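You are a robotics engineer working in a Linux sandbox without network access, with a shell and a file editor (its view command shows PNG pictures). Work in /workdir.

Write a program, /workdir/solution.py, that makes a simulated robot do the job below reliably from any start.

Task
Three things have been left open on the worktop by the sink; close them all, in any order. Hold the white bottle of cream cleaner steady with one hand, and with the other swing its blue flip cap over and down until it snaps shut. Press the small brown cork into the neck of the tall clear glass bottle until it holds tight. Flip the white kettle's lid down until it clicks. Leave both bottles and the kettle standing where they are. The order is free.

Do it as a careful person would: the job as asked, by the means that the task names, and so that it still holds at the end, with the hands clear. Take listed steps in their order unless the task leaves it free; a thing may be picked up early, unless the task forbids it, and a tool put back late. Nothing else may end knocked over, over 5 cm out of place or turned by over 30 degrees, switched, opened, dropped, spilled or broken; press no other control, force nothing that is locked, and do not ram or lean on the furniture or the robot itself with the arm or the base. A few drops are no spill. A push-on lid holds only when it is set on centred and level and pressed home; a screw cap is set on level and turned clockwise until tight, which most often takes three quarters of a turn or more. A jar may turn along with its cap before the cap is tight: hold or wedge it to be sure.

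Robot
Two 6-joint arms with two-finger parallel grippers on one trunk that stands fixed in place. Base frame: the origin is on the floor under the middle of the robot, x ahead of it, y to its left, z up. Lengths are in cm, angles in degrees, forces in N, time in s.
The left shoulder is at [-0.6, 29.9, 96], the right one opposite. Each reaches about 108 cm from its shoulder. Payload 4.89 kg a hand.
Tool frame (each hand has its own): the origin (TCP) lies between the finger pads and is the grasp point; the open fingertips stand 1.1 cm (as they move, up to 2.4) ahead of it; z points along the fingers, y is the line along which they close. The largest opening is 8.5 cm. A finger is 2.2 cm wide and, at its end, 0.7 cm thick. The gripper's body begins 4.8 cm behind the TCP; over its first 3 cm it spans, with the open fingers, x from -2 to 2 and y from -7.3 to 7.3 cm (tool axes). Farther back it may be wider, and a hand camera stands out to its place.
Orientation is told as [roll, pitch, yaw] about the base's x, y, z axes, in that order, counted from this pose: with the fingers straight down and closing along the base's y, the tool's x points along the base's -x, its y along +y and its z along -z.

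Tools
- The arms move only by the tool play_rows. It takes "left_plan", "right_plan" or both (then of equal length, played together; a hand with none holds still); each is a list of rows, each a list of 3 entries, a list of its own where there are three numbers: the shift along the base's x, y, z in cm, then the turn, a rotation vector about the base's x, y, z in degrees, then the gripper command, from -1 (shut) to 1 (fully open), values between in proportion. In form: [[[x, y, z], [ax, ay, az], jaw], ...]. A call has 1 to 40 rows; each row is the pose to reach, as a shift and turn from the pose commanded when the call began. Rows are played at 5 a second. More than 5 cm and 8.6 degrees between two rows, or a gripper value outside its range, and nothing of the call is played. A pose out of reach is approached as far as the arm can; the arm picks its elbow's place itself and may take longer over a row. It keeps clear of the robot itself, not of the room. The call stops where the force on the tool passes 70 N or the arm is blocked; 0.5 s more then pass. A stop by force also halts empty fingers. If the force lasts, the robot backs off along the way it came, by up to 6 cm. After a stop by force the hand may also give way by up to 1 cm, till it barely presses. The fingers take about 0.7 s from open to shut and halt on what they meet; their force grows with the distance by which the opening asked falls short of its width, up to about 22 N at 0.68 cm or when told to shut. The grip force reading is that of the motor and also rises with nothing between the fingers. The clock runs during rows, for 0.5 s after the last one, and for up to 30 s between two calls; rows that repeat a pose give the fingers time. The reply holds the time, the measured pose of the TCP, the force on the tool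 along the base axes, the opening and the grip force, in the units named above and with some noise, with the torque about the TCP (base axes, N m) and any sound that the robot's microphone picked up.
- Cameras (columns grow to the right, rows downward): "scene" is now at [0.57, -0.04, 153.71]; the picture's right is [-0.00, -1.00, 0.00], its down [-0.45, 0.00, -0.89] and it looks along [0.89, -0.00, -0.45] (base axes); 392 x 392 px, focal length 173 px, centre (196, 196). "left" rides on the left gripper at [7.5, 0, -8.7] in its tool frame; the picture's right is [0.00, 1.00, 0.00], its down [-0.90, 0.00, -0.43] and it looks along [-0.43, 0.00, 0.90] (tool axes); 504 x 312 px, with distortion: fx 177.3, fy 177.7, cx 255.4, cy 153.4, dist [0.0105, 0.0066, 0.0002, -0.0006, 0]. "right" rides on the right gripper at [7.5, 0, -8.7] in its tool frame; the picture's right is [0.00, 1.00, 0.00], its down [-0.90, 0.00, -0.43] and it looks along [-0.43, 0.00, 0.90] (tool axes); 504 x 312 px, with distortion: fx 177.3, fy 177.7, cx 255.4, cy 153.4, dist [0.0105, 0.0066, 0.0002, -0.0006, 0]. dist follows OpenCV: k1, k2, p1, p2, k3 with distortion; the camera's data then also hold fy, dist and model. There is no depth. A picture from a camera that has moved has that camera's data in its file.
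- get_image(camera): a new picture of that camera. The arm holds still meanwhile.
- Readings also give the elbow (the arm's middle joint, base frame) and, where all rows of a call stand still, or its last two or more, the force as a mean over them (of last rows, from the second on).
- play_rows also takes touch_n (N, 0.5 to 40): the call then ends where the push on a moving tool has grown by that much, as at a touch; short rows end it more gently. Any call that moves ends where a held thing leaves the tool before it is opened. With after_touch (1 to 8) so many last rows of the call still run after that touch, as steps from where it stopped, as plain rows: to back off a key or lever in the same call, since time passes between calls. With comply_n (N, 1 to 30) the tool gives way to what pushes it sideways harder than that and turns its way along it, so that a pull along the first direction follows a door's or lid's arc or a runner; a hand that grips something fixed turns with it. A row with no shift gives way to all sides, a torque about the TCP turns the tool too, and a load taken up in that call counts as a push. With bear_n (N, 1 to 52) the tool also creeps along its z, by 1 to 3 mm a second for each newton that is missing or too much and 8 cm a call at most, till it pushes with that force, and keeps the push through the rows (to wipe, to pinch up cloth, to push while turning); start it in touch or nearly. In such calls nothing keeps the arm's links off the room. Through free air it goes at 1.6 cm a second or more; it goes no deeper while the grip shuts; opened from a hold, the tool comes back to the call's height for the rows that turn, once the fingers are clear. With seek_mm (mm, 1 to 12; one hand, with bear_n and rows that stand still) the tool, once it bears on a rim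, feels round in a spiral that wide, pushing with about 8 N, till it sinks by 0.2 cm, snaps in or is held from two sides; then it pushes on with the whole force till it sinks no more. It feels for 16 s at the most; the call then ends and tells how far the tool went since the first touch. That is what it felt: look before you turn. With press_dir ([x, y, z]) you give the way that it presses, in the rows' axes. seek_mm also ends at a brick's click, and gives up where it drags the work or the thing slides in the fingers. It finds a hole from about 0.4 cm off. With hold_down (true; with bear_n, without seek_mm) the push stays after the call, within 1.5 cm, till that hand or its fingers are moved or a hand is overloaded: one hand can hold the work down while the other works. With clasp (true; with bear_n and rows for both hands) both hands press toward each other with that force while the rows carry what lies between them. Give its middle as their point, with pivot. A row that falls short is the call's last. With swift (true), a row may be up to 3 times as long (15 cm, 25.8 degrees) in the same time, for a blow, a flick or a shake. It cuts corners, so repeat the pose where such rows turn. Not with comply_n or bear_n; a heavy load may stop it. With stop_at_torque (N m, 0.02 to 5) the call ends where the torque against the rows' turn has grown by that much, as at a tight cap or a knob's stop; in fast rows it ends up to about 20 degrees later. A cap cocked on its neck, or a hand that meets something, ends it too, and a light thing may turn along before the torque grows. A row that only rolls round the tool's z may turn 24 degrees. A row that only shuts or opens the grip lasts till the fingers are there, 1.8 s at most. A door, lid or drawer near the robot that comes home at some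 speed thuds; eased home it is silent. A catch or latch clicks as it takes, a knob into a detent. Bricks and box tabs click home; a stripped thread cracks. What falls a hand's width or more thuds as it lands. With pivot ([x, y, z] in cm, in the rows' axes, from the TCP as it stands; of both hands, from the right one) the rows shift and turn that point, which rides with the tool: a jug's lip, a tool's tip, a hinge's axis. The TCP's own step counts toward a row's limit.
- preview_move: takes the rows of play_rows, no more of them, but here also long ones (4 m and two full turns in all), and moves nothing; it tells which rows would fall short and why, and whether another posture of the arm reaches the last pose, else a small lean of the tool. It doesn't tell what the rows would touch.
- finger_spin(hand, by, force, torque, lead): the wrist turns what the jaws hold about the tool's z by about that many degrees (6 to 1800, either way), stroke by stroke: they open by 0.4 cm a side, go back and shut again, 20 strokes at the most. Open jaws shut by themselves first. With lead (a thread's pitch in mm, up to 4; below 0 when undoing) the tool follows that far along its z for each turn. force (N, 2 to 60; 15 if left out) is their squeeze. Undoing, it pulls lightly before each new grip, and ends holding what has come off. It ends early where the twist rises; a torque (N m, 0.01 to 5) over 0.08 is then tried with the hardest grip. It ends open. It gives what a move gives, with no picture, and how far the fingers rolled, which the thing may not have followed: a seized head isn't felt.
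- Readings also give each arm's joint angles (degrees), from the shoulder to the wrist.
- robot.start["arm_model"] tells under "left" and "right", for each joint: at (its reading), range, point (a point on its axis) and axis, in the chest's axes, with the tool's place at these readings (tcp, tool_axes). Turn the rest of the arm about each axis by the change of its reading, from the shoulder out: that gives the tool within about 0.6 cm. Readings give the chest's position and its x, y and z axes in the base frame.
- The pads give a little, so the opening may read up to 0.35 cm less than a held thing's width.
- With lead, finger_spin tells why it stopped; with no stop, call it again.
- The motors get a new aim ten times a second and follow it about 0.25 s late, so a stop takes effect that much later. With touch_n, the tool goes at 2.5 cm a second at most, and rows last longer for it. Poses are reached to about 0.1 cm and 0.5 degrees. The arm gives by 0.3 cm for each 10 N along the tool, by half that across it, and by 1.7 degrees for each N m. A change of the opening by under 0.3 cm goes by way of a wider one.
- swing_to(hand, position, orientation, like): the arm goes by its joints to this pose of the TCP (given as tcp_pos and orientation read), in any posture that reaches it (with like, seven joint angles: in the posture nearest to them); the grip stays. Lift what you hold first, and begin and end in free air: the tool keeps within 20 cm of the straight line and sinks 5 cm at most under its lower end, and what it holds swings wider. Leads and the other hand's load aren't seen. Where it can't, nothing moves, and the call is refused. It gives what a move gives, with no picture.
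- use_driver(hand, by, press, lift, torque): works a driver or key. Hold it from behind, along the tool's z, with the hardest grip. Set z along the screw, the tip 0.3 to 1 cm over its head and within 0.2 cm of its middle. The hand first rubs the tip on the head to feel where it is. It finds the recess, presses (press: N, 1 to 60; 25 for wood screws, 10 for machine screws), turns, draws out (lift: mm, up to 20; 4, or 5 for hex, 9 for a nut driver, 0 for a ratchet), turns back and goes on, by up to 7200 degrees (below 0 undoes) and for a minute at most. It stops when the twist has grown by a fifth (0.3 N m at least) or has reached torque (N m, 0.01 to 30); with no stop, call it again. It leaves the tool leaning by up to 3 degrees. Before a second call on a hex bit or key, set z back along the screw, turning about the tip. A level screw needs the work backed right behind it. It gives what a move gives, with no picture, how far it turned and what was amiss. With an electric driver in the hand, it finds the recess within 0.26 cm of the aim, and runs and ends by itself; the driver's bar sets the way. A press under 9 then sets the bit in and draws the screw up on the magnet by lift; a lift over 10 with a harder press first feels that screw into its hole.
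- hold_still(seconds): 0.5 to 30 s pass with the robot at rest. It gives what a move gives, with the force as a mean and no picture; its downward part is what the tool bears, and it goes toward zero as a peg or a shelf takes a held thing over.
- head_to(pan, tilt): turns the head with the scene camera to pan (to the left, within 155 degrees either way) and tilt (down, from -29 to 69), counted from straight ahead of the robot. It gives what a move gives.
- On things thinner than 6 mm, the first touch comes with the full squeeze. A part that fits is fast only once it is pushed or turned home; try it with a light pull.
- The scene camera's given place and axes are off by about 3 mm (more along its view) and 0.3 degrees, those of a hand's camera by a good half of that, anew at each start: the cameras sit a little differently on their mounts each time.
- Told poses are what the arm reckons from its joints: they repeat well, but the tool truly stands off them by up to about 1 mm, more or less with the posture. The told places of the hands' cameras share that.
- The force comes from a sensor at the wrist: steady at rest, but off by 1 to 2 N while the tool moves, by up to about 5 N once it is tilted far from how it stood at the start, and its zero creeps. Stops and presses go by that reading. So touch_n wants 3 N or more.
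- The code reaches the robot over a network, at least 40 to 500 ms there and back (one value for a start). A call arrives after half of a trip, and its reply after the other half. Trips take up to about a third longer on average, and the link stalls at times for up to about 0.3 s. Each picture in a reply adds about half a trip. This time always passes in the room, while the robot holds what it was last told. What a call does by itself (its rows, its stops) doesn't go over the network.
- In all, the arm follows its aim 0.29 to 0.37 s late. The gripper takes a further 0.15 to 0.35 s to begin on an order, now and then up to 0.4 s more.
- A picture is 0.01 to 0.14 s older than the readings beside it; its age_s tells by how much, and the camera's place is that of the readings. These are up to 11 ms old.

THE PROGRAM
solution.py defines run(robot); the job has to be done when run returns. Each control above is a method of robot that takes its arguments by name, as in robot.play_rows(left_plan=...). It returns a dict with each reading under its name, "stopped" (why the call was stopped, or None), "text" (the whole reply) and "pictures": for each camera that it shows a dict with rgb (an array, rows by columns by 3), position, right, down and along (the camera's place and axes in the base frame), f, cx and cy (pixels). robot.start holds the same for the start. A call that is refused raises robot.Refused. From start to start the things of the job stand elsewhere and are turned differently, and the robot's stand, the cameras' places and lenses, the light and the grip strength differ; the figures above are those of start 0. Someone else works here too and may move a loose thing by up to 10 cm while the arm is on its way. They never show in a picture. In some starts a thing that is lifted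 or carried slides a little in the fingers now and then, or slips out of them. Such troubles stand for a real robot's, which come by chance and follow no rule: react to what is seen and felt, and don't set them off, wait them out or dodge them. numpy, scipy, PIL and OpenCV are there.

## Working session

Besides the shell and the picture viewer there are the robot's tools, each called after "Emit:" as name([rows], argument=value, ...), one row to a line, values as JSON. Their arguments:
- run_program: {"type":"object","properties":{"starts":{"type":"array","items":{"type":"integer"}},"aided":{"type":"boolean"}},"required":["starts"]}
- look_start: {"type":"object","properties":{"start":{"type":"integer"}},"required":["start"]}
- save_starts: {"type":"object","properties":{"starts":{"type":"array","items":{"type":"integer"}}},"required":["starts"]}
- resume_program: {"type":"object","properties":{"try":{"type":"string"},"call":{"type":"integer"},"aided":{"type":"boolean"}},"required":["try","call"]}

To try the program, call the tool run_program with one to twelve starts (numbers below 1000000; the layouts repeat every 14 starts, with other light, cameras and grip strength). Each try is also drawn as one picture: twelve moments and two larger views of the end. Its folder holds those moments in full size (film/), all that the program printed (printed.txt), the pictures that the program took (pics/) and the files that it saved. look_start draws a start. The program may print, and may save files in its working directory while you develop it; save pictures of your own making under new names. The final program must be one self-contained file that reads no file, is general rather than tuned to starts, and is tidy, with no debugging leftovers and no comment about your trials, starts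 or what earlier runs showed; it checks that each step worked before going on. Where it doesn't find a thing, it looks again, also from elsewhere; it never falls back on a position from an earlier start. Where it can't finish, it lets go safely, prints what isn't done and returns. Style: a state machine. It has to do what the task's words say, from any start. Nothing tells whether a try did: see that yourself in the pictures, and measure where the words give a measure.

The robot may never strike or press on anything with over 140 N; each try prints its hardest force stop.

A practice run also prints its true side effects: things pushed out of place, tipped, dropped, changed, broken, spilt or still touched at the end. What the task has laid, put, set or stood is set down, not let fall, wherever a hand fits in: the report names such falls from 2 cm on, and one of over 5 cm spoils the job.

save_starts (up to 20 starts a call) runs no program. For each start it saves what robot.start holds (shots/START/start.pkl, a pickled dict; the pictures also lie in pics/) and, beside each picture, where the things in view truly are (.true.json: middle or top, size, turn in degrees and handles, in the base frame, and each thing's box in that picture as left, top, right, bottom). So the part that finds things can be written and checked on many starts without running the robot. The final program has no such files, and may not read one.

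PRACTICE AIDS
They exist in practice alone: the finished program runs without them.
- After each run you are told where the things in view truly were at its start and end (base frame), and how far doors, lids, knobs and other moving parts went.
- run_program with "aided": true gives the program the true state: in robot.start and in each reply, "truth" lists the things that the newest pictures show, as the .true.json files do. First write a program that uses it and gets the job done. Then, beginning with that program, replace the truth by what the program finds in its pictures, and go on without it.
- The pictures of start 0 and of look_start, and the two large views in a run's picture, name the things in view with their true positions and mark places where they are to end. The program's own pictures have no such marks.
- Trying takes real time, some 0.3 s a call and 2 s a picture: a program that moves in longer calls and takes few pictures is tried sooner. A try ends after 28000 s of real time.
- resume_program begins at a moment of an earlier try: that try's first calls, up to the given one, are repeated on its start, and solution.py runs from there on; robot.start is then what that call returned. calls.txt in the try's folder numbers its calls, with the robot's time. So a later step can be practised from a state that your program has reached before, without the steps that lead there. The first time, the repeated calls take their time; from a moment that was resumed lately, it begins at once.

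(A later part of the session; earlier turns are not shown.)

```bash
cd /workdir; cat src/c_body.py src/d_vision.py
```

```text
# ---------------------------------------------------------------------------------------------
# The robot: pictures, readings and checked moves
# ---------------------------------------------------------------------------------------------

SIDES = ("left", "right")
OTHER = {"left": "right", "right": "left"}


class Setback(Exception):
    """A step did not go as planned; the state machine recovers and tries again."""


class View:
    """One picture with its camera's geometry and the pixels that the robot does not cover."""

    def __init__(self, picture, robot_balls):
        self.rgb = picture["rgb"].astype(np.float32)
        self.origin = np.array(picture["position"], float)
        u, _, vt = np.linalg.svd(np.array([picture["right"], picture["down"], picture["along"]], float))
        self.axes = u @ vt
        self.focal = np.array([picture["f"], picture.get("fy", picture["f"])])
        self.centre = np.array([picture["cx"], picture["cy"]])
        self.dist = np.array(picture.get("dist", np.zeros(5)), float)
        self.free = self._uncovered(robot_balls)
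        self.layers = {}

    def _uncovered(self, balls):
        rows, columns = self.rgb.shape[:2]
        rays = self.rays(np.stack(np.meshgrid(np.arange(0, columns, 2), np.arange(0, rows, 2)), -1))
        covered = np.zeros(rays.shape[:2], bool)
        for offset, radius in zip(balls.centres - self.origin, balls.radii):
            reach = offset @ offset - radius ** 2
            if reach > 4.0 ** 2:
                covered |= rays @ offset > np.sqrt(reach)
        free = cv2.resize((~covered).astype(np.uint8), (columns, rows), interpolation=cv2.INTER_NEAREST)
        return cv2.erode(free, np.ones((5, 5), np.uint8), borderValue=0).astype(np.float32)

    def project(self, points):
        """Pixels (column, row) of points; those behind the camera land far outside the picture."""
        local = (points - self.origin) @ self.axes.T
        depth = np.maximum(local[..., 2], 1e-3)
        x, y = np.clip(local[..., 0] / depth, -9, 9), np.clip(local[..., 1] / depth, -9, 9)
        k1, k2, p1, p2, k3 = self.dist
        r2 = x * x + y * y
        gain = 1 + r2 * (k1 + r2 * (k2 + r2 * k3))
        bent = np.stack([x * gain + 2 * p1 * x * y + p2 * (r2 + 2 * x * x),
                         y * gain + 2 * p2 * x * y + p1 * (r2 + 2 * y * y)], -1)
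        return bent * self.focal + self.centre

    def rays(self, pixels):
        matrix = np.diag([*self.focal, 1.0])
        matrix[:2, 2] = self.centre
        flat = cv2.undistortPoints(np.array(pixels, float).reshape(-1, 1, 2), matrix, self.dist)
        flat = flat.reshape(np.shape(pixels))
        return unit(np.concatenate([flat, np.ones(flat.shape[:-1] + (1,))], -1) @ self.axes)

    def layer(self, function):
        """A map computed from this picture, kept for later use."""
        if function not in self.layers:
            self.layers[function] = function(self.rgb).astype(np.float32)
        return self.layers[function]


class Body:
    """Both arms, the head and the cameras, with the latest readings and the sounds heard."""

    STEP, TURN_STEP = 4.0, 7.5      # longest row in free air

    def __init__(self, robot):
        self.robot = robot
        self.reply = robot.start
        chest = np.array(robot.start["chest position"])
        self.arm = {side: Arm(side, robot.start["arm_model"][side], chest) for side in SIDES}
        self.aim = {side: self.pose(side) for side in SIDES}
        self.jaw = {side: self.gap(side) for side in SIDES}
        self.room = Room(front=35.0)
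        self.sounds = []

    # Readings

    def pose(self, side):
        turn = Rotation.from_euler("xyz", self.reply[side + "_orientation"], degrees=True)
        return Pose(np.array(self.reply[side + "_tcp_pos"], float), turn.as_matrix() @ FINGERS_DOWN)

    def joints(self, side):
        return self.arm[side].inverse(*self.pose(side))

    def gap(self, side):
        return self.reply[side + "_opening"]

    def force(self, side):
        return np.array(self.reply.get(side + "_mean force", self.reply[side + "_ft_force"]), float)

    def balls(self, side):
        return self.arm[side].balls(np.radians(np.delete(self.reply[side + "_joint angles"], 2)), self.gap(side))

    def listen(self):
        """All that was heard since the last time of asking."""
        heard, self.sounds = " ".join(self.sounds), []
        return heard

    def _note(self, reply):
        if reply.get("heard"):
            self.sounds.append(str(reply["heard"]))
        return reply

    # Pictures

    def look(self, camera):
        picture = self._note(self.robot.get_image(camera=camera))["pictures"][camera]
        return View(picture, Balls(*map(np.concatenate, zip(*map(self.balls, SIDES)))))

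    def face(self, point):
        """Turn the head toward a point and take a picture."""
        offset = point - self.robot.start["pictures"]["scene"]["position"]
        tilt = np.degrees(np.arctan2(-offset[2], np.hypot(*offset[:2])))
        self.reply = self._note(self.robot.head_to(pan=float(azimuth_of(offset)), tilt=float(tilt)))
        return self.look("scene")

    # Moves

    def _play(self, side, places, axes, **options):
        """Play poses as rows; tell whether the call was stopped."""
        aim = self.aim[side]
        jaw = float(np.clip(2 * self.jaw[side] / FULL_GAP - 1, -1, 1))
        rows = [[shift.tolist(), turn.tolist(), jaw]
                for shift, turn in zip(places - aim.p, turn_between(aim.R, axes))]
        self.reply = self._note(self.robot.play_rows(**{side + "_plan": rows}, **options))
        now, last = self.pose(side), Pose(places[-1], axes[-1])
        self.aim[side] = Pose(last.p if np.linalg.norm(now.p - last.p) < 0.15 else now.p,
                              last.R if np.linalg.norm(turn_between(now.R, last.R)) < 0.8 else now.R)
        return bool(self.reply["stopped"])

    def _play_all(self, side, places, axes, **options):
        for first in range(0, len(places), 22):
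            if self._play(side, places[first:first + 22], axes[first:first + 22], **options):
                raise Setback(f"the {side} hand was stopped on its way")
        if np.linalg.norm(self.pose(side).p - places[-1]) > 1.0:
            raise Setback(f"the {side} hand fell short of its aim")

    def follow(self, side, poses, step=STEP, **options):
        """Move the hand along straight lines through the poses."""
        self._play_all(side, *interpolate([self.aim[side], *poses], step, self.TURN_STEP), **options)

    def shifted(self, side, shift):
        return Pose(self.aim[side].p + shift, self.aim[side].R)

    def feel(self, side, shift, force, step=0.2):
        """Move the hand slowly by shift; tell whether it met something on the way."""
        places, axes = interpolate([self.aim[side], self.shifted(side, shift)],
                                   max(step, np.linalg.norm(shift) / 39), self.TURN_STEP)
        return self._play(side, places, axes, touch_n=force)

    def stay(self, side, rows, **options):
        aim = self.aim[side]
        self._play(side, np.array([aim.p] * rows), np.array([aim.R] * rows), **options)

    def press_down(self, side, force, rows=7):
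        self.stay(side, rows, bear_n=force, press_dir=[0, 0, -1])

    def grip(self, side, gap):
        """Ask for this opening of the fingers and tell the one that they reach."""
        self.jaw[side] = gap
        self.stay(side, 3)
        return self.gap(side)

    def travel(self, side, goal):
        """Swing the hand by its joints to the goal, over everything on the worktop."""
        arm = self.arm[side]
        start, end = self.joints(side), arm.inverse(*goal)
        other, gap = self.balls(OTHER[side]), max(self.gap(side), self.jaw[side])

        def margin(joints):
            balls = arm.balls(joints, gap)
            return np.minimum(self.room.headroom(balls), distance_between(balls, other) - 2.0)

        def drawn_in(joints):
            return np.array([joints[0], *np.radians([-15.0, 62.0]),
                             joints[3] + np.radians(47.0) - joints[1] - joints[2], *joints[4:]])

        least = min(1.0, margin(start), margin(end)) - 0.6
        for vias in ([], [drawn_in((start + end) / 2)], [drawn_in(start), drawn_in(end)]):
            corners = [start, *vias, end]
            path = np.concatenate([np.linspace(a, b, 40)[1:] for a, b in zip(corners, corners[1:])])
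            if margin(path).min() >= least:
                break
        else:
            raise Setback(f"no free way for the {side} arm")
        path = np.concatenate([[start], path])
        places, axes = arm.forward(path)
        effort = np.cumsum([0, *np.maximum(
            np.linalg.norm(np.diff(places, axis=0), axis=1) / self.STEP,
            np.linalg.norm(turn_between(axes[:-1], axes[1:]), axis=1) / self.TURN_STEP)])
        marks = np.linspace(0, effort[-1], int(effort[-1]) + 2)[1:]
        self._play_all(side, *arm.forward(np.stack([np.interp(marks, effort, q) for q in path.T], -1)))

    def park(self, side):
        """Bring the hand to its resting place, out of the other arm's way."""
        place = np.array([34.0, 52.0, SKYLINE + 12.0]) * self.arm[side].mirror
        if np.linalg.norm(self.pose(side).p - place) > 1.0:
            self.travel(side, Pose(place, FINGERS_DOWN))


# ---------------------------------------------------------------------------------------------
# Matching shapes to pictures
# ---------------------------------------------------------------------------------------------

Solid = namedtuple("Solid", "centres axis radii")       # the convex hull of parallel rings
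Outline = namedtuple("Outline", "pixels normals lengths")


def lathe(origin, axis, profile):
    """The solid turned about an axis from (distance along it, radius) pairs."""
    along, radii = np.array(profile, float).T
    axis = np.broadcast_to(axis, np.broadcast_shapes(np.shape(origin), np.shape(axis)))
    return Solid(origin[..., None, :] + along[:, None] * axis[..., None, :], axis, radii)


def outline(view, solid, corners=20, split=3):
    """Points along the solid's silhouette in a picture, with their outward normals."""
    centres = solid.centres - view.origin
    ray = unit(centres.mean(-2))
    first = unit(np.cross(view.axes[1], ray))
    angles = np.linspace(0, 2 * np.pi, corners, endpoint=False)[:, None]
    outward = np.cos(angles) * first[..., None, :] + np.sin(angles) * np.cross(ray, first)[..., None, :]
    axis = solid.axis[..., None, :]
    spokes = unit(outward - np.sum(outward * axis, -1, keepdims=True) * axis + 1e-9)
    points = centres[..., None, :, :] + solid.radii[:, None] * spokes[..., None, :]
    extent = (np.einsum("...kmi,...ki->...km", points, outward)
              / np.maximum(np.einsum("...kmi,...i->...km", points, ray), 1e-3))
    hull = np.take_along_axis(points, extent.argmax(-1)[..., None, None], -2)[..., 0, :]
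    start = view.project(hull + view.origin)
    side = np.roll(start, -1, -2) - start
    length = np.linalg.norm(side, axis=-1) + 1e-9
    normal = side[..., ::-1] * [1, -1] / length[..., None]
    shares = (np.arange(split)[:, None] + 0.5) / split
    pixels = start[..., None, :] + shares * side[..., None, :]
    return Outline(pixels.reshape(*length.shape[:-1], -1, 2), np.repeat(normal, split, -2),
                   np.repeat(length, split, -1))


def sample(image, pixels):
    """Values of an image at these pixels; zero outside of it."""
    flat = pixels.reshape(-1, 2)
    grid = np.zeros((-(-len(flat) // 256) * 256, 2), np.float32)
    grid[:len(flat)] = np.clip(flat, -1e3, 1e4)
    values = cv2.remap(image, grid.reshape(-1, 256, 2), None, cv2.INTER_LINEAR)
    return values.reshape(len(grid), -1)[:len(flat)].reshape(pixels.shape[:-1] + image.shape[2:])


def balanced(rgb):
    """The picture with its bright parts, mostly white worktop, scaled to a neutral 1."""
    pixels = rgb[::4, ::4].reshape(-1, 3)
    level = pixels.sum(1)
    low, high = np.percentile(level, [65, 92])
    return rgb / (pixels[(level >= low) & (level <= high)].mean(0) + 1.0)


def lightness(rgb):
    return np.log(cv2.GaussianBlur(balanced(rgb).mean(-1), (0, 0), 0.6) + 0.08)


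def blueness(rgb):
    red, green, blue = cv2.split(cv2.GaussianBlur(balanced(rgb), (0, 0), 0.6))
    rest = (red + green) / 2
    return np.clip(((blue - rest) / (blue + rest + 0.12) - 0.08) / 0.3, 0, 1)


def corkness(rgb):
    """From 0 on the worktop to 1 on what is both darker and warmer in colour."""
    red, green, blue = cv2.split(cv2.GaussianBlur(balanced(rgb), (0, 0), 0.6))
    warm = (red - blue) / (red + blue + 0.15)
    return np.clip(1.2 * (0.85 - (red + green + blue) / 3), 0, 0.6) + np.clip(3.0 * (warm - 0.03), 0, 0.4)


def edge_field(rgb):
    """Strength and direction of edges of either sign, as a vector at twice their angle."""
    smooth = cv2.GaussianBlur(np.log(balanced(rgb) + 0.1), (0, 0), 0.8)
    dx, dy = (cv2.Sobel(smooth, cv2.CV_32F, *order, scale=1 / 8) for order in ((1, 0), (0, 1)))
    field = np.dstack([(dx * dx - dy * dy).mean(-1), (2 * dx * dy).mean(-1)])
    return cv2.GaussianBlur(field / ((dx * dx + dy * dy).mean(-1) + 0.02 ** 2)[..., None], (0, 0), 0.8)


def on_edge(view, line):
    """How well the picture's edges run along the outline at each of its points, from -1 to 1."""
    field = sample(view.layer(edge_field), line.pixels)
    x, y = line.normals[..., 0], line.normals[..., 1]
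    return field[..., 0] * (x * x - y * y) + field[..., 1] * 2 * x * y


def step_across(view, line, layer, reach=1.3):
    """How much higher a layer is just inside the outline than just outside, at each of its points."""
    image = view.layer(layer)
    return sample(image, line.pixels - reach * line.normals) - sample(image, line.pixels + reach * line.normals)


def agreement(views, solid, evidence, split=2):
    """The mean of some evidence along those parts of a solid's outlines that are in sight."""
    total = seen = 0.0
    for view in views:
        line = outline(view, solid, split=split)
        weights = sample(view.free, line.pixels) * line.lengths / line.lengths.sum(-1, keepdims=True)
        total = total + np.sum(weights * evidence(view, line), -1)
        seen = seen + weights.sum(-1)
    return total / np.maximum(seen, 0.7 * len(views))


def value_at(view, layer, points):
    """A layer's values at these points, NaN where they are out of sight."""
    pixels = view.project(points)
    return np.where(sample(view.free, pixels) > 0.9, sample(view.layer(layer), pixels), np.nan)


def middle_of(values, default):
    """The median over the first axis of the values that are known."""
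    return np.ma.median(np.ma.masked_invalid(values), axis=0, keepdims=True).filled(default)[0]


def lattice(*ranges):
    return np.stack(np.meshgrid(*(np.arange(*r) for r in ranges), indexing="ij"), -1)


def peaks(places, scores, count):
    """The places of the highest local maxima of scores on a lattice."""
    summit = scores == ndimage.maximum_filter(scores, 5)
    return places[summit][np.argsort(-scores[summit])[:count]]


def climb(score, start, steps, rounds=5):
    """Raise a score, which takes many guesses at once, by ever finer lattice searches."""
    best, steps = np.array(start, float), np.array(steps, float)
    moves = np.array(list(product((0, -1, 1), repeat=len(best))))
    for _ in range(rounds):
        for _ in range(4):
            values = score(best + moves * steps)
            best = best + moves[values.argmax()] * steps
            if values.argmax() == 0:
                break
        steps = steps / 2
    return best, float(values.max())
```

```bash
cd /workdir; cat src/e_things.py; cat exp/e9.py exp/rec.py tools/dev.py
```

```text
# ---------------------------------------------------------------------------------------------
# The things of the job
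# ---------------------------------------------------------------------------------------------

def find_worktop_front(views):
    """The x of the line where the dark cupboard fronts give way to the white worktop."""
    places = lattice((25.0, 62.0, 0.25), (-25.0, 45.0, 2.0))
    light = middle_of(np.array([value_at(view, lightness, above(places, 0.0)) for view in views]), -1.0)
    rise = ndimage.gaussian_filter1d(np.median(light, axis=1), 3.0, order=1)
    return float(places[rise.argmax(), 0, 0]) - 1.5


def search_area(front, step):
    return lattice((front + 2.0, front + 44.0, step), (-62.0, 62.0, step))


class Thing:
    """Something on the worktop.  Its state is x, y and, for most, an azimuth."""

    def __init__(self, state, score):
        self.state, self.score = np.array(state, float), score

    @property
    def place(self):
        return above(self.state, 0.0)

    @classmethod
    def fit(cls, views, start):
        return cls(*climb(lambda states: cls.match(views, states), start, cls.STEPS))

    @classmethod
    def best_fit(cls, views, starts):
        return max((cls.fit(views, start) for start in starts), key=lambda thing: thing.score)

    def distance(self, other):
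        return np.linalg.norm(self.place - other.place)


class GlassBottle(Thing):
    HEIGHT = 35.0
    BODY = [(0.3, 3.0), (20.3, 2.87), (22.1, 2.3), (24.0, 1.0)]
    NECK = [(24.0, 1.0), (34.8, 1.05)]
    STEPS = (0.4, 0.4)
    SURE = 0.45

    @classmethod
    def match(cls, views, states):
        foot = above(states, 0.0)
        return (0.75 * agreement(views, lathe(foot, UP, cls.BODY), on_edge, split=4)
                + 0.25 * agreement(views, lathe(foot, UP, cls.NECK), on_edge, split=4))

    @classmethod
    def find(cls, views, places):
        return cls.best_fit(views, peaks(places, cls.match(views, places), 4))

    def posts(self):
        x, y = self.state
        return [Post(x, y, 3.1, WORKTOP, WORKTOP + 22.5), Post(x, y, 1.4, WORKTOP, WORKTOP + 37.2)]


class Cleaner(Thing):
    """The azimuth points from the bottle's axis to the hinge of its cap."""

    HINGE_OUT, HINGE_HEIGHT, OPEN_ANGLE = 2.0, 20.7, 150.0
    LID_OUT, CAP_TOP = 2.0, 21.5
    THICKNESS = 4.6
    COLLAR = [(19.1, 1.85), (20.3, 1.85)]
    LID = [(0.0, 1.8), (0.8, 1.8)]
    STEPS = (0.4, 0.4, 8.0)
    SURE = 0.45

    @classmethod
    def lid(cls, states, angle):
        back, angle = heading(states[..., 2]), np.radians(angle)
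        hinge = above(states, cls.HINGE_HEIGHT) + cls.HINGE_OUT * back
        along = -np.cos(angle) * back + np.sin(angle) * UP
        return lathe(hinge + cls.LID_OUT * along, np.sin(angle) * back + np.cos(angle) * UP, cls.LID)

    @classmethod
    def match(cls, views, states, angle=OPEN_ANGLE):
        def blue_edge(view, line):
            return 0.6 * step_across(view, line, blueness) + 0.4 * on_edge(view, line)

        return (agreement(views, lathe(above(states, 0.0), UP, cls.COLLAR), blue_edge)
                + agreement(views, cls.lid(states, angle), blue_edge)) / 2

    @classmethod
    def find(cls, views, places):
        blue = middle_of(np.array([value_at(view, blueness, above(places, 20.3)) for view in views]), 0.0)
        spots = peaks(places, ndimage.gaussian_filter(blue, 2.0), 4)
        turns = np.arange(0.0, 360.0, 15.0)
        starts = []
        for spot, back in product(spots, (0.0, 2.0, 3.8)):
            states = np.c_[spot - back * heading(turns)[:, :2], turns]
            starts.append(states[cls.match(views, states).argmax()])
        return cls.best_fit(views, starts)

    def posts(self):
        x, y, _ = self.place
        back = heading(self.state[2])
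        wide = np.cross(back, UP)
        lid = self.place + 4.0 * back
        return [Post(*(self.place + side * 1.7 * wide)[:2], 2.3, WORKTOP, WORKTOP + 16.5) for side in (1, -1)] + [
            Post(x, y, 2.1, WORKTOP, WORKTOP + self.CAP_TOP), Post(*lid[:2], 2.2, WORKTOP + 19.8, WORKTOP + 23.0)]


class Kettle(Thing):
    """The azimuth points from the handle to the spout."""

    HINGE_BACK, HINGE_HEIGHT, OPEN_ANGLE = 7.6, 24.4, 82.0
    BODY = [(2.0, 7.9), (24.2, 7.15)]
    RIM = [(24.2, 7.15)]
    BASE = [(1.8, 7.9), (2.3, 8.0)]
    LID = [(-0.25, 6.4), (0.15, 6.7), (0.5, 5.8)]
    LID_OUT = 6.8
    STEPS = (0.6, 0.6, 5.0)
    SURE = 0.3

    @classmethod
    def lid(cls, states, angle):
        ahead, angle = heading(states[..., 2]), np.radians(angle)
        hinge = above(states, cls.HINGE_HEIGHT) - cls.HINGE_BACK * ahead
        along = np.cos(angle) * ahead + np.sin(angle) * UP
        return lathe(hinge + cls.LID_OUT * along, np.cos(angle) * UP - np.sin(angle) * ahead, cls.LID)

    @classmethod
    def match_body(cls, views, states):
        return np.mean([agreement(views, lathe(above(states, 0.0), UP, profile), on_edge)
                        for profile in (cls.BODY, cls.RIM, cls.BASE)], 0)

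    @classmethod
    def match_lid(cls, views, states, angle=OPEN_ANGLE):
        return agreement(views, cls.lid(states, angle), on_edge)

    @classmethod
    def match(cls, views, states):
        return 0.6 * cls.match_body(views, states) + 0.4 * cls.match_lid(views, states)

    @classmethod
    def find(cls, views, places):
        turns = np.arange(0.0, 360.0, 6.0)
        starts = []
        for spot in peaks(places, cls.match_body(views, places), 4):
            spot = climb(lambda states: cls.match_body(views, states), spot, cls.STEPS[:2], 3)[0]
            states = np.c_[np.tile(spot, (len(turns), 1)), turns]
            starts.append(states[cls.match_lid(views, states).argmax()])
        return cls.best_fit(views, starts)


class Cork(Thing):
    """The state is the place of the middle of its head and, when it lies, the way its stem points."""

    RADIUS, HALF_HEAD, STEM_LENGTH = 1.14, 1.07, 1.35
    HEAD = [(-HALF_HEAD, RADIUS), (HALF_HEAD, RADIUS)]
    STEM = [(HALF_HEAD, 0.6), (HALF_HEAD + STEM_LENGTH, 0.6)]
    STEPS = (0.3, 0.3)
    SURE = 0.4
    LEVEL = HALF_HEAD + STEM_LENGTH

    @classmethod
    def match_pose(cls, views, middles, stems):
        def brown_edge(view, line):
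            return 0.6 * step_across(view, line, corkness) + 0.4 * on_edge(view, line)

        return agreement(views, lathe(middles, stems, cls.HEAD), brown_edge)

    @classmethod
    def match(cls, views, states):
        return cls.match_pose(views, above(states, cls.LEVEL), -UP)

    @classmethod
    def find(cls, views, places):
        brown = middle_of(np.array([value_at(view, corkness, above(places, 1.8)) for view in views]), 0.0)
        spot = ndimage.gaussian_filter(brown, 1.0) - ndimage.maximum_filter(brown, footprint=RING)
        return [cls.fit(views, p) for p in peaks(places, spot, 4)]
RING = np.abs(np.linalg.norm(lattice((-7, 8, 1), (-7, 8, 1)), axis=-1) - 6) < 0.6

def overlook(b,side,target,height,tilts=(0,10,20,30),rolls=(0,),offs=(0,6,12,18),gap=8.5):
    arm=b.arm[side]; best=None
    base=arm.base*arm.mirror; az0=azimuth_of(target-base); q0=b.joints(side)
    for tilt,roll,off,da in product(tilts,rolls,offs,range(-60,61,10)):
        R=attitude(az0+da,tilt,roll); cam=above(target,height)-heading(az0)*off
        P=Pose(cam-R@CAMERA_IN_TOOL,R); q=arm.inverse(*P)
        if not arm.allows(q): continue
        d=(target-cam)@R; ang=np.degrees(np.arctan2(-d[0],d[2]))
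        if not -5<ang<28: continue
        if b.room.headroom(arm.balls(q,gap))<0.5: continue
        cost=off+0.02*np.degrees(np.abs(q-q0)).max()+0.05*abs(tilt-tilts[0])
        if best is None or cost<best[0]: best=(cost,P,(tilt,roll,off,da))
    print('overlook',side,best and best[2])
def run(robot):
    b=Body(robot); rng=np.random.default_rng()
    T={t['name']:t for t in robot.start['truth']}
    k=np.array(T['kettle lid']['pivot']); sh=k-[63.1,-39.5,114.4]; b.room=Room(42+sh[0])
    g=np.array(T['tall glass bottle']['centre']); c=np.array(T['cream cleaner']['centre']); ck=np.array([57,35.1,92])+sh
    pickle.dump(T,open('truth.pkl','wb'))
    def sv(y): return Pose(np.array([52.,y,141]),attitude(0,12))
    b.travel('left',sv(42)); b.travel('right',sv(-10)); b.look('left','sA'); b.look('right','sB')
    b.travel('right',sv(-38)); b.travel('left',sv(16)); b.look('left','sC'); b.look('right','sD')
    b.park('left'); b.park('right')
    b.reply=robot.head_to(pan=0,tilt=40); b.look('scene','sE')
    j=lambda s=0.5: np.r_[rng.normal(0,s,2),0]
    b.travel('right',overlook(b,'right',k+[4.4,5.5,0]+j(),52)); b.look('right','kettle')
    s='left' if c[1]>0 else 'right'
    if s=='left': b.park('right')
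    b.travel(s,overlook(b,s,above(c,20)+j(),50)); b.look(s,'cap')
    b.park('right')
    b.jaw['left']=2.3
    b.travel('left',overlook(b,'left',above(g,25)+j(),54,tilts=(20,30),rolls=(180,),gap=2.3)); b.look('left','glass1')
    print(np.degrees(b.joints('left')).round(1),b.reply['left_joint angles'])
    b.follow('left',[b.shifted('left',unit(above(g,0)-above(b.arm['left'].base,0))*-3)]); b.look('left','glass2')
    b.travel('left',overlook(b,'left',ck+j(),54,tilts=(20,30),rolls=(180,),gap=2.3)); b.look('left','cork')
import pickle
_look=Body.look
_n=[0]
def _rec(self,camera,name=''):
    r=self._note(self.robot.get_image(camera=camera)); p=r['pictures'][camera]
    balls=Balls(*map(np.concatenate, zip(*map(self.balls, SIDES))))
    _n[0]+=1
    pickle.dump(dict(p,truth=r.get('truth'),cam=camera,reply={k:v for k,v in self.reply.items() if k not in('pictures','text')}),open(f'v{_n[0]:02d}_{name or camera}.pkl','wb'))
    return View(p,balls)
Body.look=_rec
import glob,pickle,sys,os,time
_src=sorted(glob.glob('/workdir/src/[a-z]_*.py'))
for _f in _src: exec(compile(open(_f).read(),_f,'exec'))
_d=pickle.load(open('/workdir/shots/0/start.pkl','rb'))
ARMS={s:Arm(s,_d['arm_model'][s],np.array(_d['chest position'])) for s in SIDES}
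def load(f):
    p=pickle.load(open(f,'rb')); r=p['reply']
    B=[ARMS[s].balls(np.radians(np.delete(r[s+'_joint angles'],2)),r[s+'_opening']) for s in SIDES]
    v=View(p,Balls(*map(np.concatenate,zip(*B)))); v.rec=p; v.file=f
    return v
def views(run,pat='*'): return [load(f) for f in sorted(glob.glob(f'{run}/v[0-9][0-9]_{pat}.pkl'))]
def grid(ims,cols,out='/workdir/tmp/a.png',sc=1):
    ims=[np.clip(i if i.ndim==3 else np.dstack([i]*3),0,255).astype(np.uint8) for i in ims]
    if sc!=1: ims=[cv2.resize(i,None,fx=sc,fy=sc,interpolation=cv2.INTER_CUBIC if sc>1 else cv2.INTER_AREA) for i in ims]
    H=max(i.shape[0] for i in ims);W=max(i.shape[1] for i in ims)
    M=np.zeros((-(-len(ims)//cols)*H,cols*W,3),np.uint8)
    for k,i in enumerate(ims): M[k//cols*H:k//cols*H+i.shape[0],k%cols*W:k%cols*W+i.shape[1]]=i
    cv2.imwrite(out,M[:,:,::-1])
def masked(v):
    im=v.rgb.copy(); im[...,0]+=60*(1-v.free); return im
RUNS={int(r.split('start')[1]):r for r in glob.glob('/workdir/runs/01[12]_start*')}
def truth(s):
    T=pickle.load(open(RUNS[s]+'/truth.pkl','rb')); k=np.array(T['kettle lid']['pivot']); sh=k-[63.1,-39.5,114.4]
    return dict(shift=sh,hinge=k,kettle=np.array([67.8,-33.5,90])+sh,glass=np.array(T['tall glass bottle']['centre']),cleaner=np.array(T['cream cleaner']['centre']),yaw=T['cream cleaner']['yaw']+90,cork=np.array([57,35,91.8])+sh)
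def plane(v,o,e1,e2,r1,r2,res,img=None,lines=0):
    a=np.arange(r1[0],r1[1],res); b=np.arange(r2[0],r2[1],res)
    P=np.array(o,float)+a[None,:,None]*np.array(e1,float)+b[:,None,None]*np.array(e2,float)
    m=v.project(P).astype(np.float32)
    im=cv2.remap(v.rgb if img is None else img,m[...,0],m[...,1],cv2.INTER_CUBIC)
    if lines:
        for x in np.arange(np.ceil(r1[0]/lines)*lines,r1[1],lines): im[::4,int(round((x-r1[0])/res))%im.shape[1]]=(0,255,0) if x else (255,0,0)
        for x in np.arange(np.ceil(r2[0]/lines)*lines,r2[1],lines): im[int(round((x-r2[0])/res))%im.shape[0],::4]=(0,255,0) if x else (255,0,0)
    return im
def crop(v,solids,half=40,sc=3,draw=True):
    L=[outline(v,s) for s in solids]; c=np.concatenate([l.pixels for l in L]).mean(0)
    M=np.array([[sc,0,(half-c[0])*sc],[0,sc,(half-c[1])*sc]]); im=cv2.warpAffine(masked(v),M,(2*half*sc,)*2,flags=cv2.INTER_CUBIC)
    if draw:
        for l in L:
            for p in l.pixels@M[:,:2].T+M[:,2]: cv2.circle(im,(int(round(p[0])),int(round(p[1]))),0,(0,255,0),-1)
    return im
```

```bash
cd /workdir; cat exp/e5.py exp/e6.py exp/e7.py exp/e8.py exp/base.py; cat tools/t1.py; cat build.sh 2>/dev/null; nproc
```

```text
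def run(robot):
    b=Bot(robot)
    T=truth(robot.start)
    Z=np.array([0,0,1.])
    k=np.array(T['kettle lid']['pivot']); ax=np.array(T['kettle lid']['axis']); n=unit(np.cross(Z,ax))
    az=np.degrees(np.arctan2(n[1],n[0])); R=toolR(az,0)
    def tip(ang,rad,off):
        a=np.radians(ang); return k+rad*(np.cos(a)*n+np.sin(a)*Z)+off*(-np.sin(a)*n+np.cos(a)*Z)
    def lid(name):
        r=robot.get_image(camera='scene'); print('   lid',[t['now'] for t in r['truth'] if t['name']==name],r.get('heard'))
    h='right'
    b.go(h,tip(82,12,6)+Z*7,R,jaw=-1)
    b.go(h,tip(82,12,6)+Z*2.4,R)
    for a in [82,60,40,20]:
        b.go(h,tip(a,12,2.0)+Z*2.4,R,step=1,hold=2); lid('kettle lid')
    b.go(h,tip(8,11.5,2.0)+Z*2.4,R,step=1,hold=2); lid('kettle lid')
    for i in range(7):
        r=rel(b,h,line([0,0,-0.5],0.25,2))
        if r[h+'_ft_force'][2]>20: break
    rel(b,h,line([0,0,16],4)); lid('kettle lid'); b.pic('right')
    # cleaner
    c=np.array(T['cream cleaner']['centre']); k=np.array(T['cream cleaner flip lid']['pivot']); ax=np.array(T['cream cleaner flip lid']['axis']); n=unit(np.cross(Z,ax))
    e=-unit(ax); az=np.degrees(np.arctan2(e[1],e[0])); RH=toolR(az,60); P=np.array([c[0],c[1],100.])-e*1.5
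    b.go('left',P-RH[:,2]*14+Z*12,RH); b.go('left',P-RH[:,2]*12,RH); b.pic('left'); b.go('left',P,RH,step=2); b.pic('left')
    rel(b,'left',[[0,0,0]]*5,jaw=-1); b.pic('left')
    az=np.degrees(np.arctan2(-n[1],-n[0])); R=toolR(az,0)
    b.go(h,k-n*8+Z*18,R); b.pic('right')
    b.go(h,k-n*7.5+Z*(0.3+2.4),R,step=2); b.pic('right')
def run(robot):
    b=Bot(robot)
    T=truth(robot.start)
    Z=np.array([0,0,1.])
    k=np.array(T['cream cleaner flip lid']['pivot']); ax=np.array(T['cream cleaner flip lid']['axis']); n=-unit(np.cross(Z,ax))
    h='right'
    def tcp(a):
        t=np.radians(a)
        if a>=90: s,z=-3.9*np.cos(t)+0.9*np.sin(t),3.9*np.sin(t)+0.9*np.cos(t)-1.1
        else: r=2.8+0.6*(90-a)/90; s,z=-r*np.cos(t)+0.9*np.sin(t),r*np.sin(t)+0.9*np.cos(t)
        return k+n*(s+1.1)+Z*(z+2.4)
    def lid(a,r): print('   lid',a,[(t.get('now'),t['centre']) for t in r['truth'] if 'cleaner' in t['name']],r['left_ft_force'])
    p=b.pose(h)[0]
    for a in [150,135,120,105,90,75,60,45,30,20,10]:
        r=rel(b,h,line(tcp(a)-p,0.5,2)); p=tcp(a); lid(a,r)
    r=rel(b,h,line([0,0,2],0.5,2)); lid(0,r)
    r=rel(b,h,line([0,0,-3.5],0.25),touch_n=3); lid(0,r)
    for f in (5,8,12,16,22):
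        r=rel(b,h,[[0,0,0]]*5,bear_n=f); lid(0,r)
    r=rel(b,h,line([0,0,8],2,2)); lid(0,r); b.pic('right')
def run(robot):
    b=Bot(robot); h='left'
    print(robot.start.get('heard'))
    def tr(r): print('    ',[(t['name'][-6:],t['centre'],t.get('tilt')) for t in r['truth'] if 'tall' in t['name']])
    for i in range(3): tr(rel(b,h,line([0,0,0.3],0.1,2)))
    tr(rel(b,h,line([0,0,-1.5],0.15),touch_n=6))
    tr(rel(b,h,[[0,0,0]]*5,bear_n=13))
    for i in range(3): tr(rel(b,h,line([0,0,0.35],0.1,2)))
def run(robot):
    b=Bot(robot); h='left'
    g=np.array([59.3,45.8])
    def tr(r): print('    ',[(t['name'][-6:],t['centre'],t.get('tilt')) for t in r['truth'] if 'tall' in t['name']])
    for off in [0.35,0.28,0.21,0.14,0.07,0]:
        print('off',off)
        b.go('left',[g[0],g[1]+off,129.8],toolR(0,0))
        r=rel(b,'left',line([0,0,-2.2],0.2),touch_n=3); tr(r)
        r=rel(b,h,[[0,0,0]]*7,bear_n=13); tr(r)
        if r.get('heard'): break
        p,_=b.pose('left')
        rel(b,'left',line([0,0,130-p[2]],0.5))
    tr(rel(b,h,line([0,0,1.0],0.1,2)))
    tr(rel(b,h,line([0,0,-1.0],0.1),touch_n=5))
    tr(rel(b,h,[[0,0,0]]*4,jaw=0.2))
    tr(rel(b,h,line([0,0,4],2)))
import numpy as np, cv2, pickle, json
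from scipy.spatial.transform import Rotation as Rot
R0=np.diag([-1.,1.,-1.])
def unit(v):
    v=np.asarray(v,float); return v/np.linalg.norm(v)
def ori2R(o): return Rot.from_euler('xyz',o,degrees=True).as_matrix()@R0
def toolR(az,tilt,roll=0):
    """fingers lean by tilt from straight down toward azimuth az; roll about the tool z"""
    return Rot.from_euler('ZY',[az,-tilt],degrees=True).as_matrix()@R0@Rot.from_euler('z',roll,degrees=True).as_matrix()
CAMP=np.array([7.5,0,-8.7]); CAMA=unit([-0.43,0,0.9])
class Bot:
    def __init__(s,robot):
        s.r=robot; s.last=robot.start; s.jaw={h:(1. if robot.start[h+'_opening']>8 else -1.) for h in('left','right')}; s.n=0; s.log=[]
    def pose(s,h): return np.array(s.last[h+'_tcp_pos'],float),ori2R(s.last[h+'_orientation'])
    def rows(s,h,wps,step=4.5,astep=8,jaw=None):
        p0,Ra=s.pose(h); p,R=p0,Ra; rows=[]
        if jaw is not None: s.jaw[h]=jaw
        for q,Q in wps:
            q=np.array(q,float); Q=R if Q is None else Q
            rv=Rot.from_matrix(Q@R.T).as_rotvec()
            n=max(1,int(np.ceil(max(np.linalg.norm(q-p)/step,np.degrees(np.linalg.norm(rv))/astep))))
            for i in range(1,n+1):
                Ri=Rot.from_rotvec(rv*i/n).as_matrix()@R
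                rows.append([list(p+(q-p)*i/n-p0),list(Rot.from_matrix(Ri@Ra.T).as_rotvec(degrees=True)),s.jaw[h]])
            p,R=q,Q
        return rows
    def go(s,h,p,R=None,**kw): return s.path(h,[(p,R)],**kw)
    def path(s,h,wps,step=4.5,astep=8,jaw=None,hold=0,**kw):
        rows=s.rows(h,wps,step,astep,jaw); rows+= [rows[-1]]*hold
        assert len(rows)<=40,len(rows)
        s.last=s.r.play_rows(**{h+'_plan':rows},**kw)
        r=s.last
        s.show(h,r,wps[-1][0])
        return r
    def show(s,h,r,want=None):
        extra=[l[:110] for l in r['text'].split('\n') if not l.startswith(('t:','left','right','chest','head'))]
        print(h[0],r['t'],r[h+'_tcp_pos'],None if want is None else np.round(want,2),r[h+'_orientation'],'F',r[h+'_ft_force'],'o',r[h+'_opening'],*extra)
    def pic(s,c,name=None):
        r=s.r.get_image(camera=c); p=r['pictures'][c]
        s.n+=1
        rec=dict(p); rec['truth']=r.get('truth'); rec['cam']=c
        for h in('left','right'):
            rec['hand_'+h]=(s.last[h+'_tcp_pos'],s.last[h+'_orientation'],s.last[h+'_opening'])
        pickle.dump(rec,open(f'v{s.n:02d}_{name or c}.pkl','wb'))
        return p
    def look(s,h,target,dist,az,tilt,roll=0,**kw):
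        R=toolR(az,tilt,roll); cam=np.array(target,float)-R@CAMA*dist
        return s.go(h,cam-R@CAMP,R,**kw)
def truth(r):
    t=r['truth']
    if isinstance(t,dict): t=t.get('things',t)
    return {x['name']:x for x in t}
def rel(b,h,shifts,jaw=None,**kw):
    if jaw is not None: b.jaw[h]=jaw
    b.last=b.r.play_rows(**{h+'_plan':[[list(map(float,s)),[0,0,0],b.jaw[h]] for s in shifts]},**kw)
    b.show(h,b.last); return b.last
def line(d,step,hold=0):
    d=np.array(d,float); n=max(1,int(np.ceil(np.linalg.norm(d)/step)))
    return [d*i/n for i in range(1,n+1)]+[d]*hold
exec(open('tools/dev.py').read())
np.set_printoptions(precision=2,suppress=True,linewidth=220)
for s in sorted(RUNS):
    T=truth(s); V=views(RUNS[s]); S=V[:5]
    fr=find_worktop_front(S)
    pl=search_area(fr,0.8); sc=GlassBottle.match(S,pl); pk=peaks(pl,sc,3); G=[GlassBottle.fit(S,p) for p in pk]
    g1=GlassBottle.fit(V[7:8],G[0].state); g2=GlassBottle.fit(V[8:9],G[0].state)
    c=Cleaner.find(S,search_area(fr,0.5)); c1=Cleaner.fit(V[6:7],c.state)
    k=Kettle.find(S,search_area(fr,1.2)); k1=Kettle.fit(V[5:6],k.state)
    K=Cork.find(S,search_area(fr,0.5)); K1=Cork.fit(V[9:],K[0].state)
    print(s,'G',G[0].state-T['glass'][:2],np.array([g.score for g in G[:2]]),g1.state-T['glass'][:2],g2.state-T['glass'][:2],'%.2f'%g1.score,'cork',K[0].state-T['cork'][:2],np.array([g.score for g in K[:2]]),K1.state-T['cork'][:2],'%.2f'%K1.score)
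    print('    C',c.state[:2]-T['cleaner'][:2],'%.0f %.2f'%(wrap(c.state[2]-T['yaw']),c.score),c1.state[:2]-T['cleaner'][:2],'%.0f %.2f'%(wrap(c1.state[2]-T['yaw']),c1.score),'K',k.state[:2]-T['kettle'][:2],'%.0f %.2f'%(wrap(k.state[2]-52),k.score),k1.state[:2]-T['kettle'][:2],'%.0f %.2f'%(wrap(k1.state[2]-52),k1.score))
2
```

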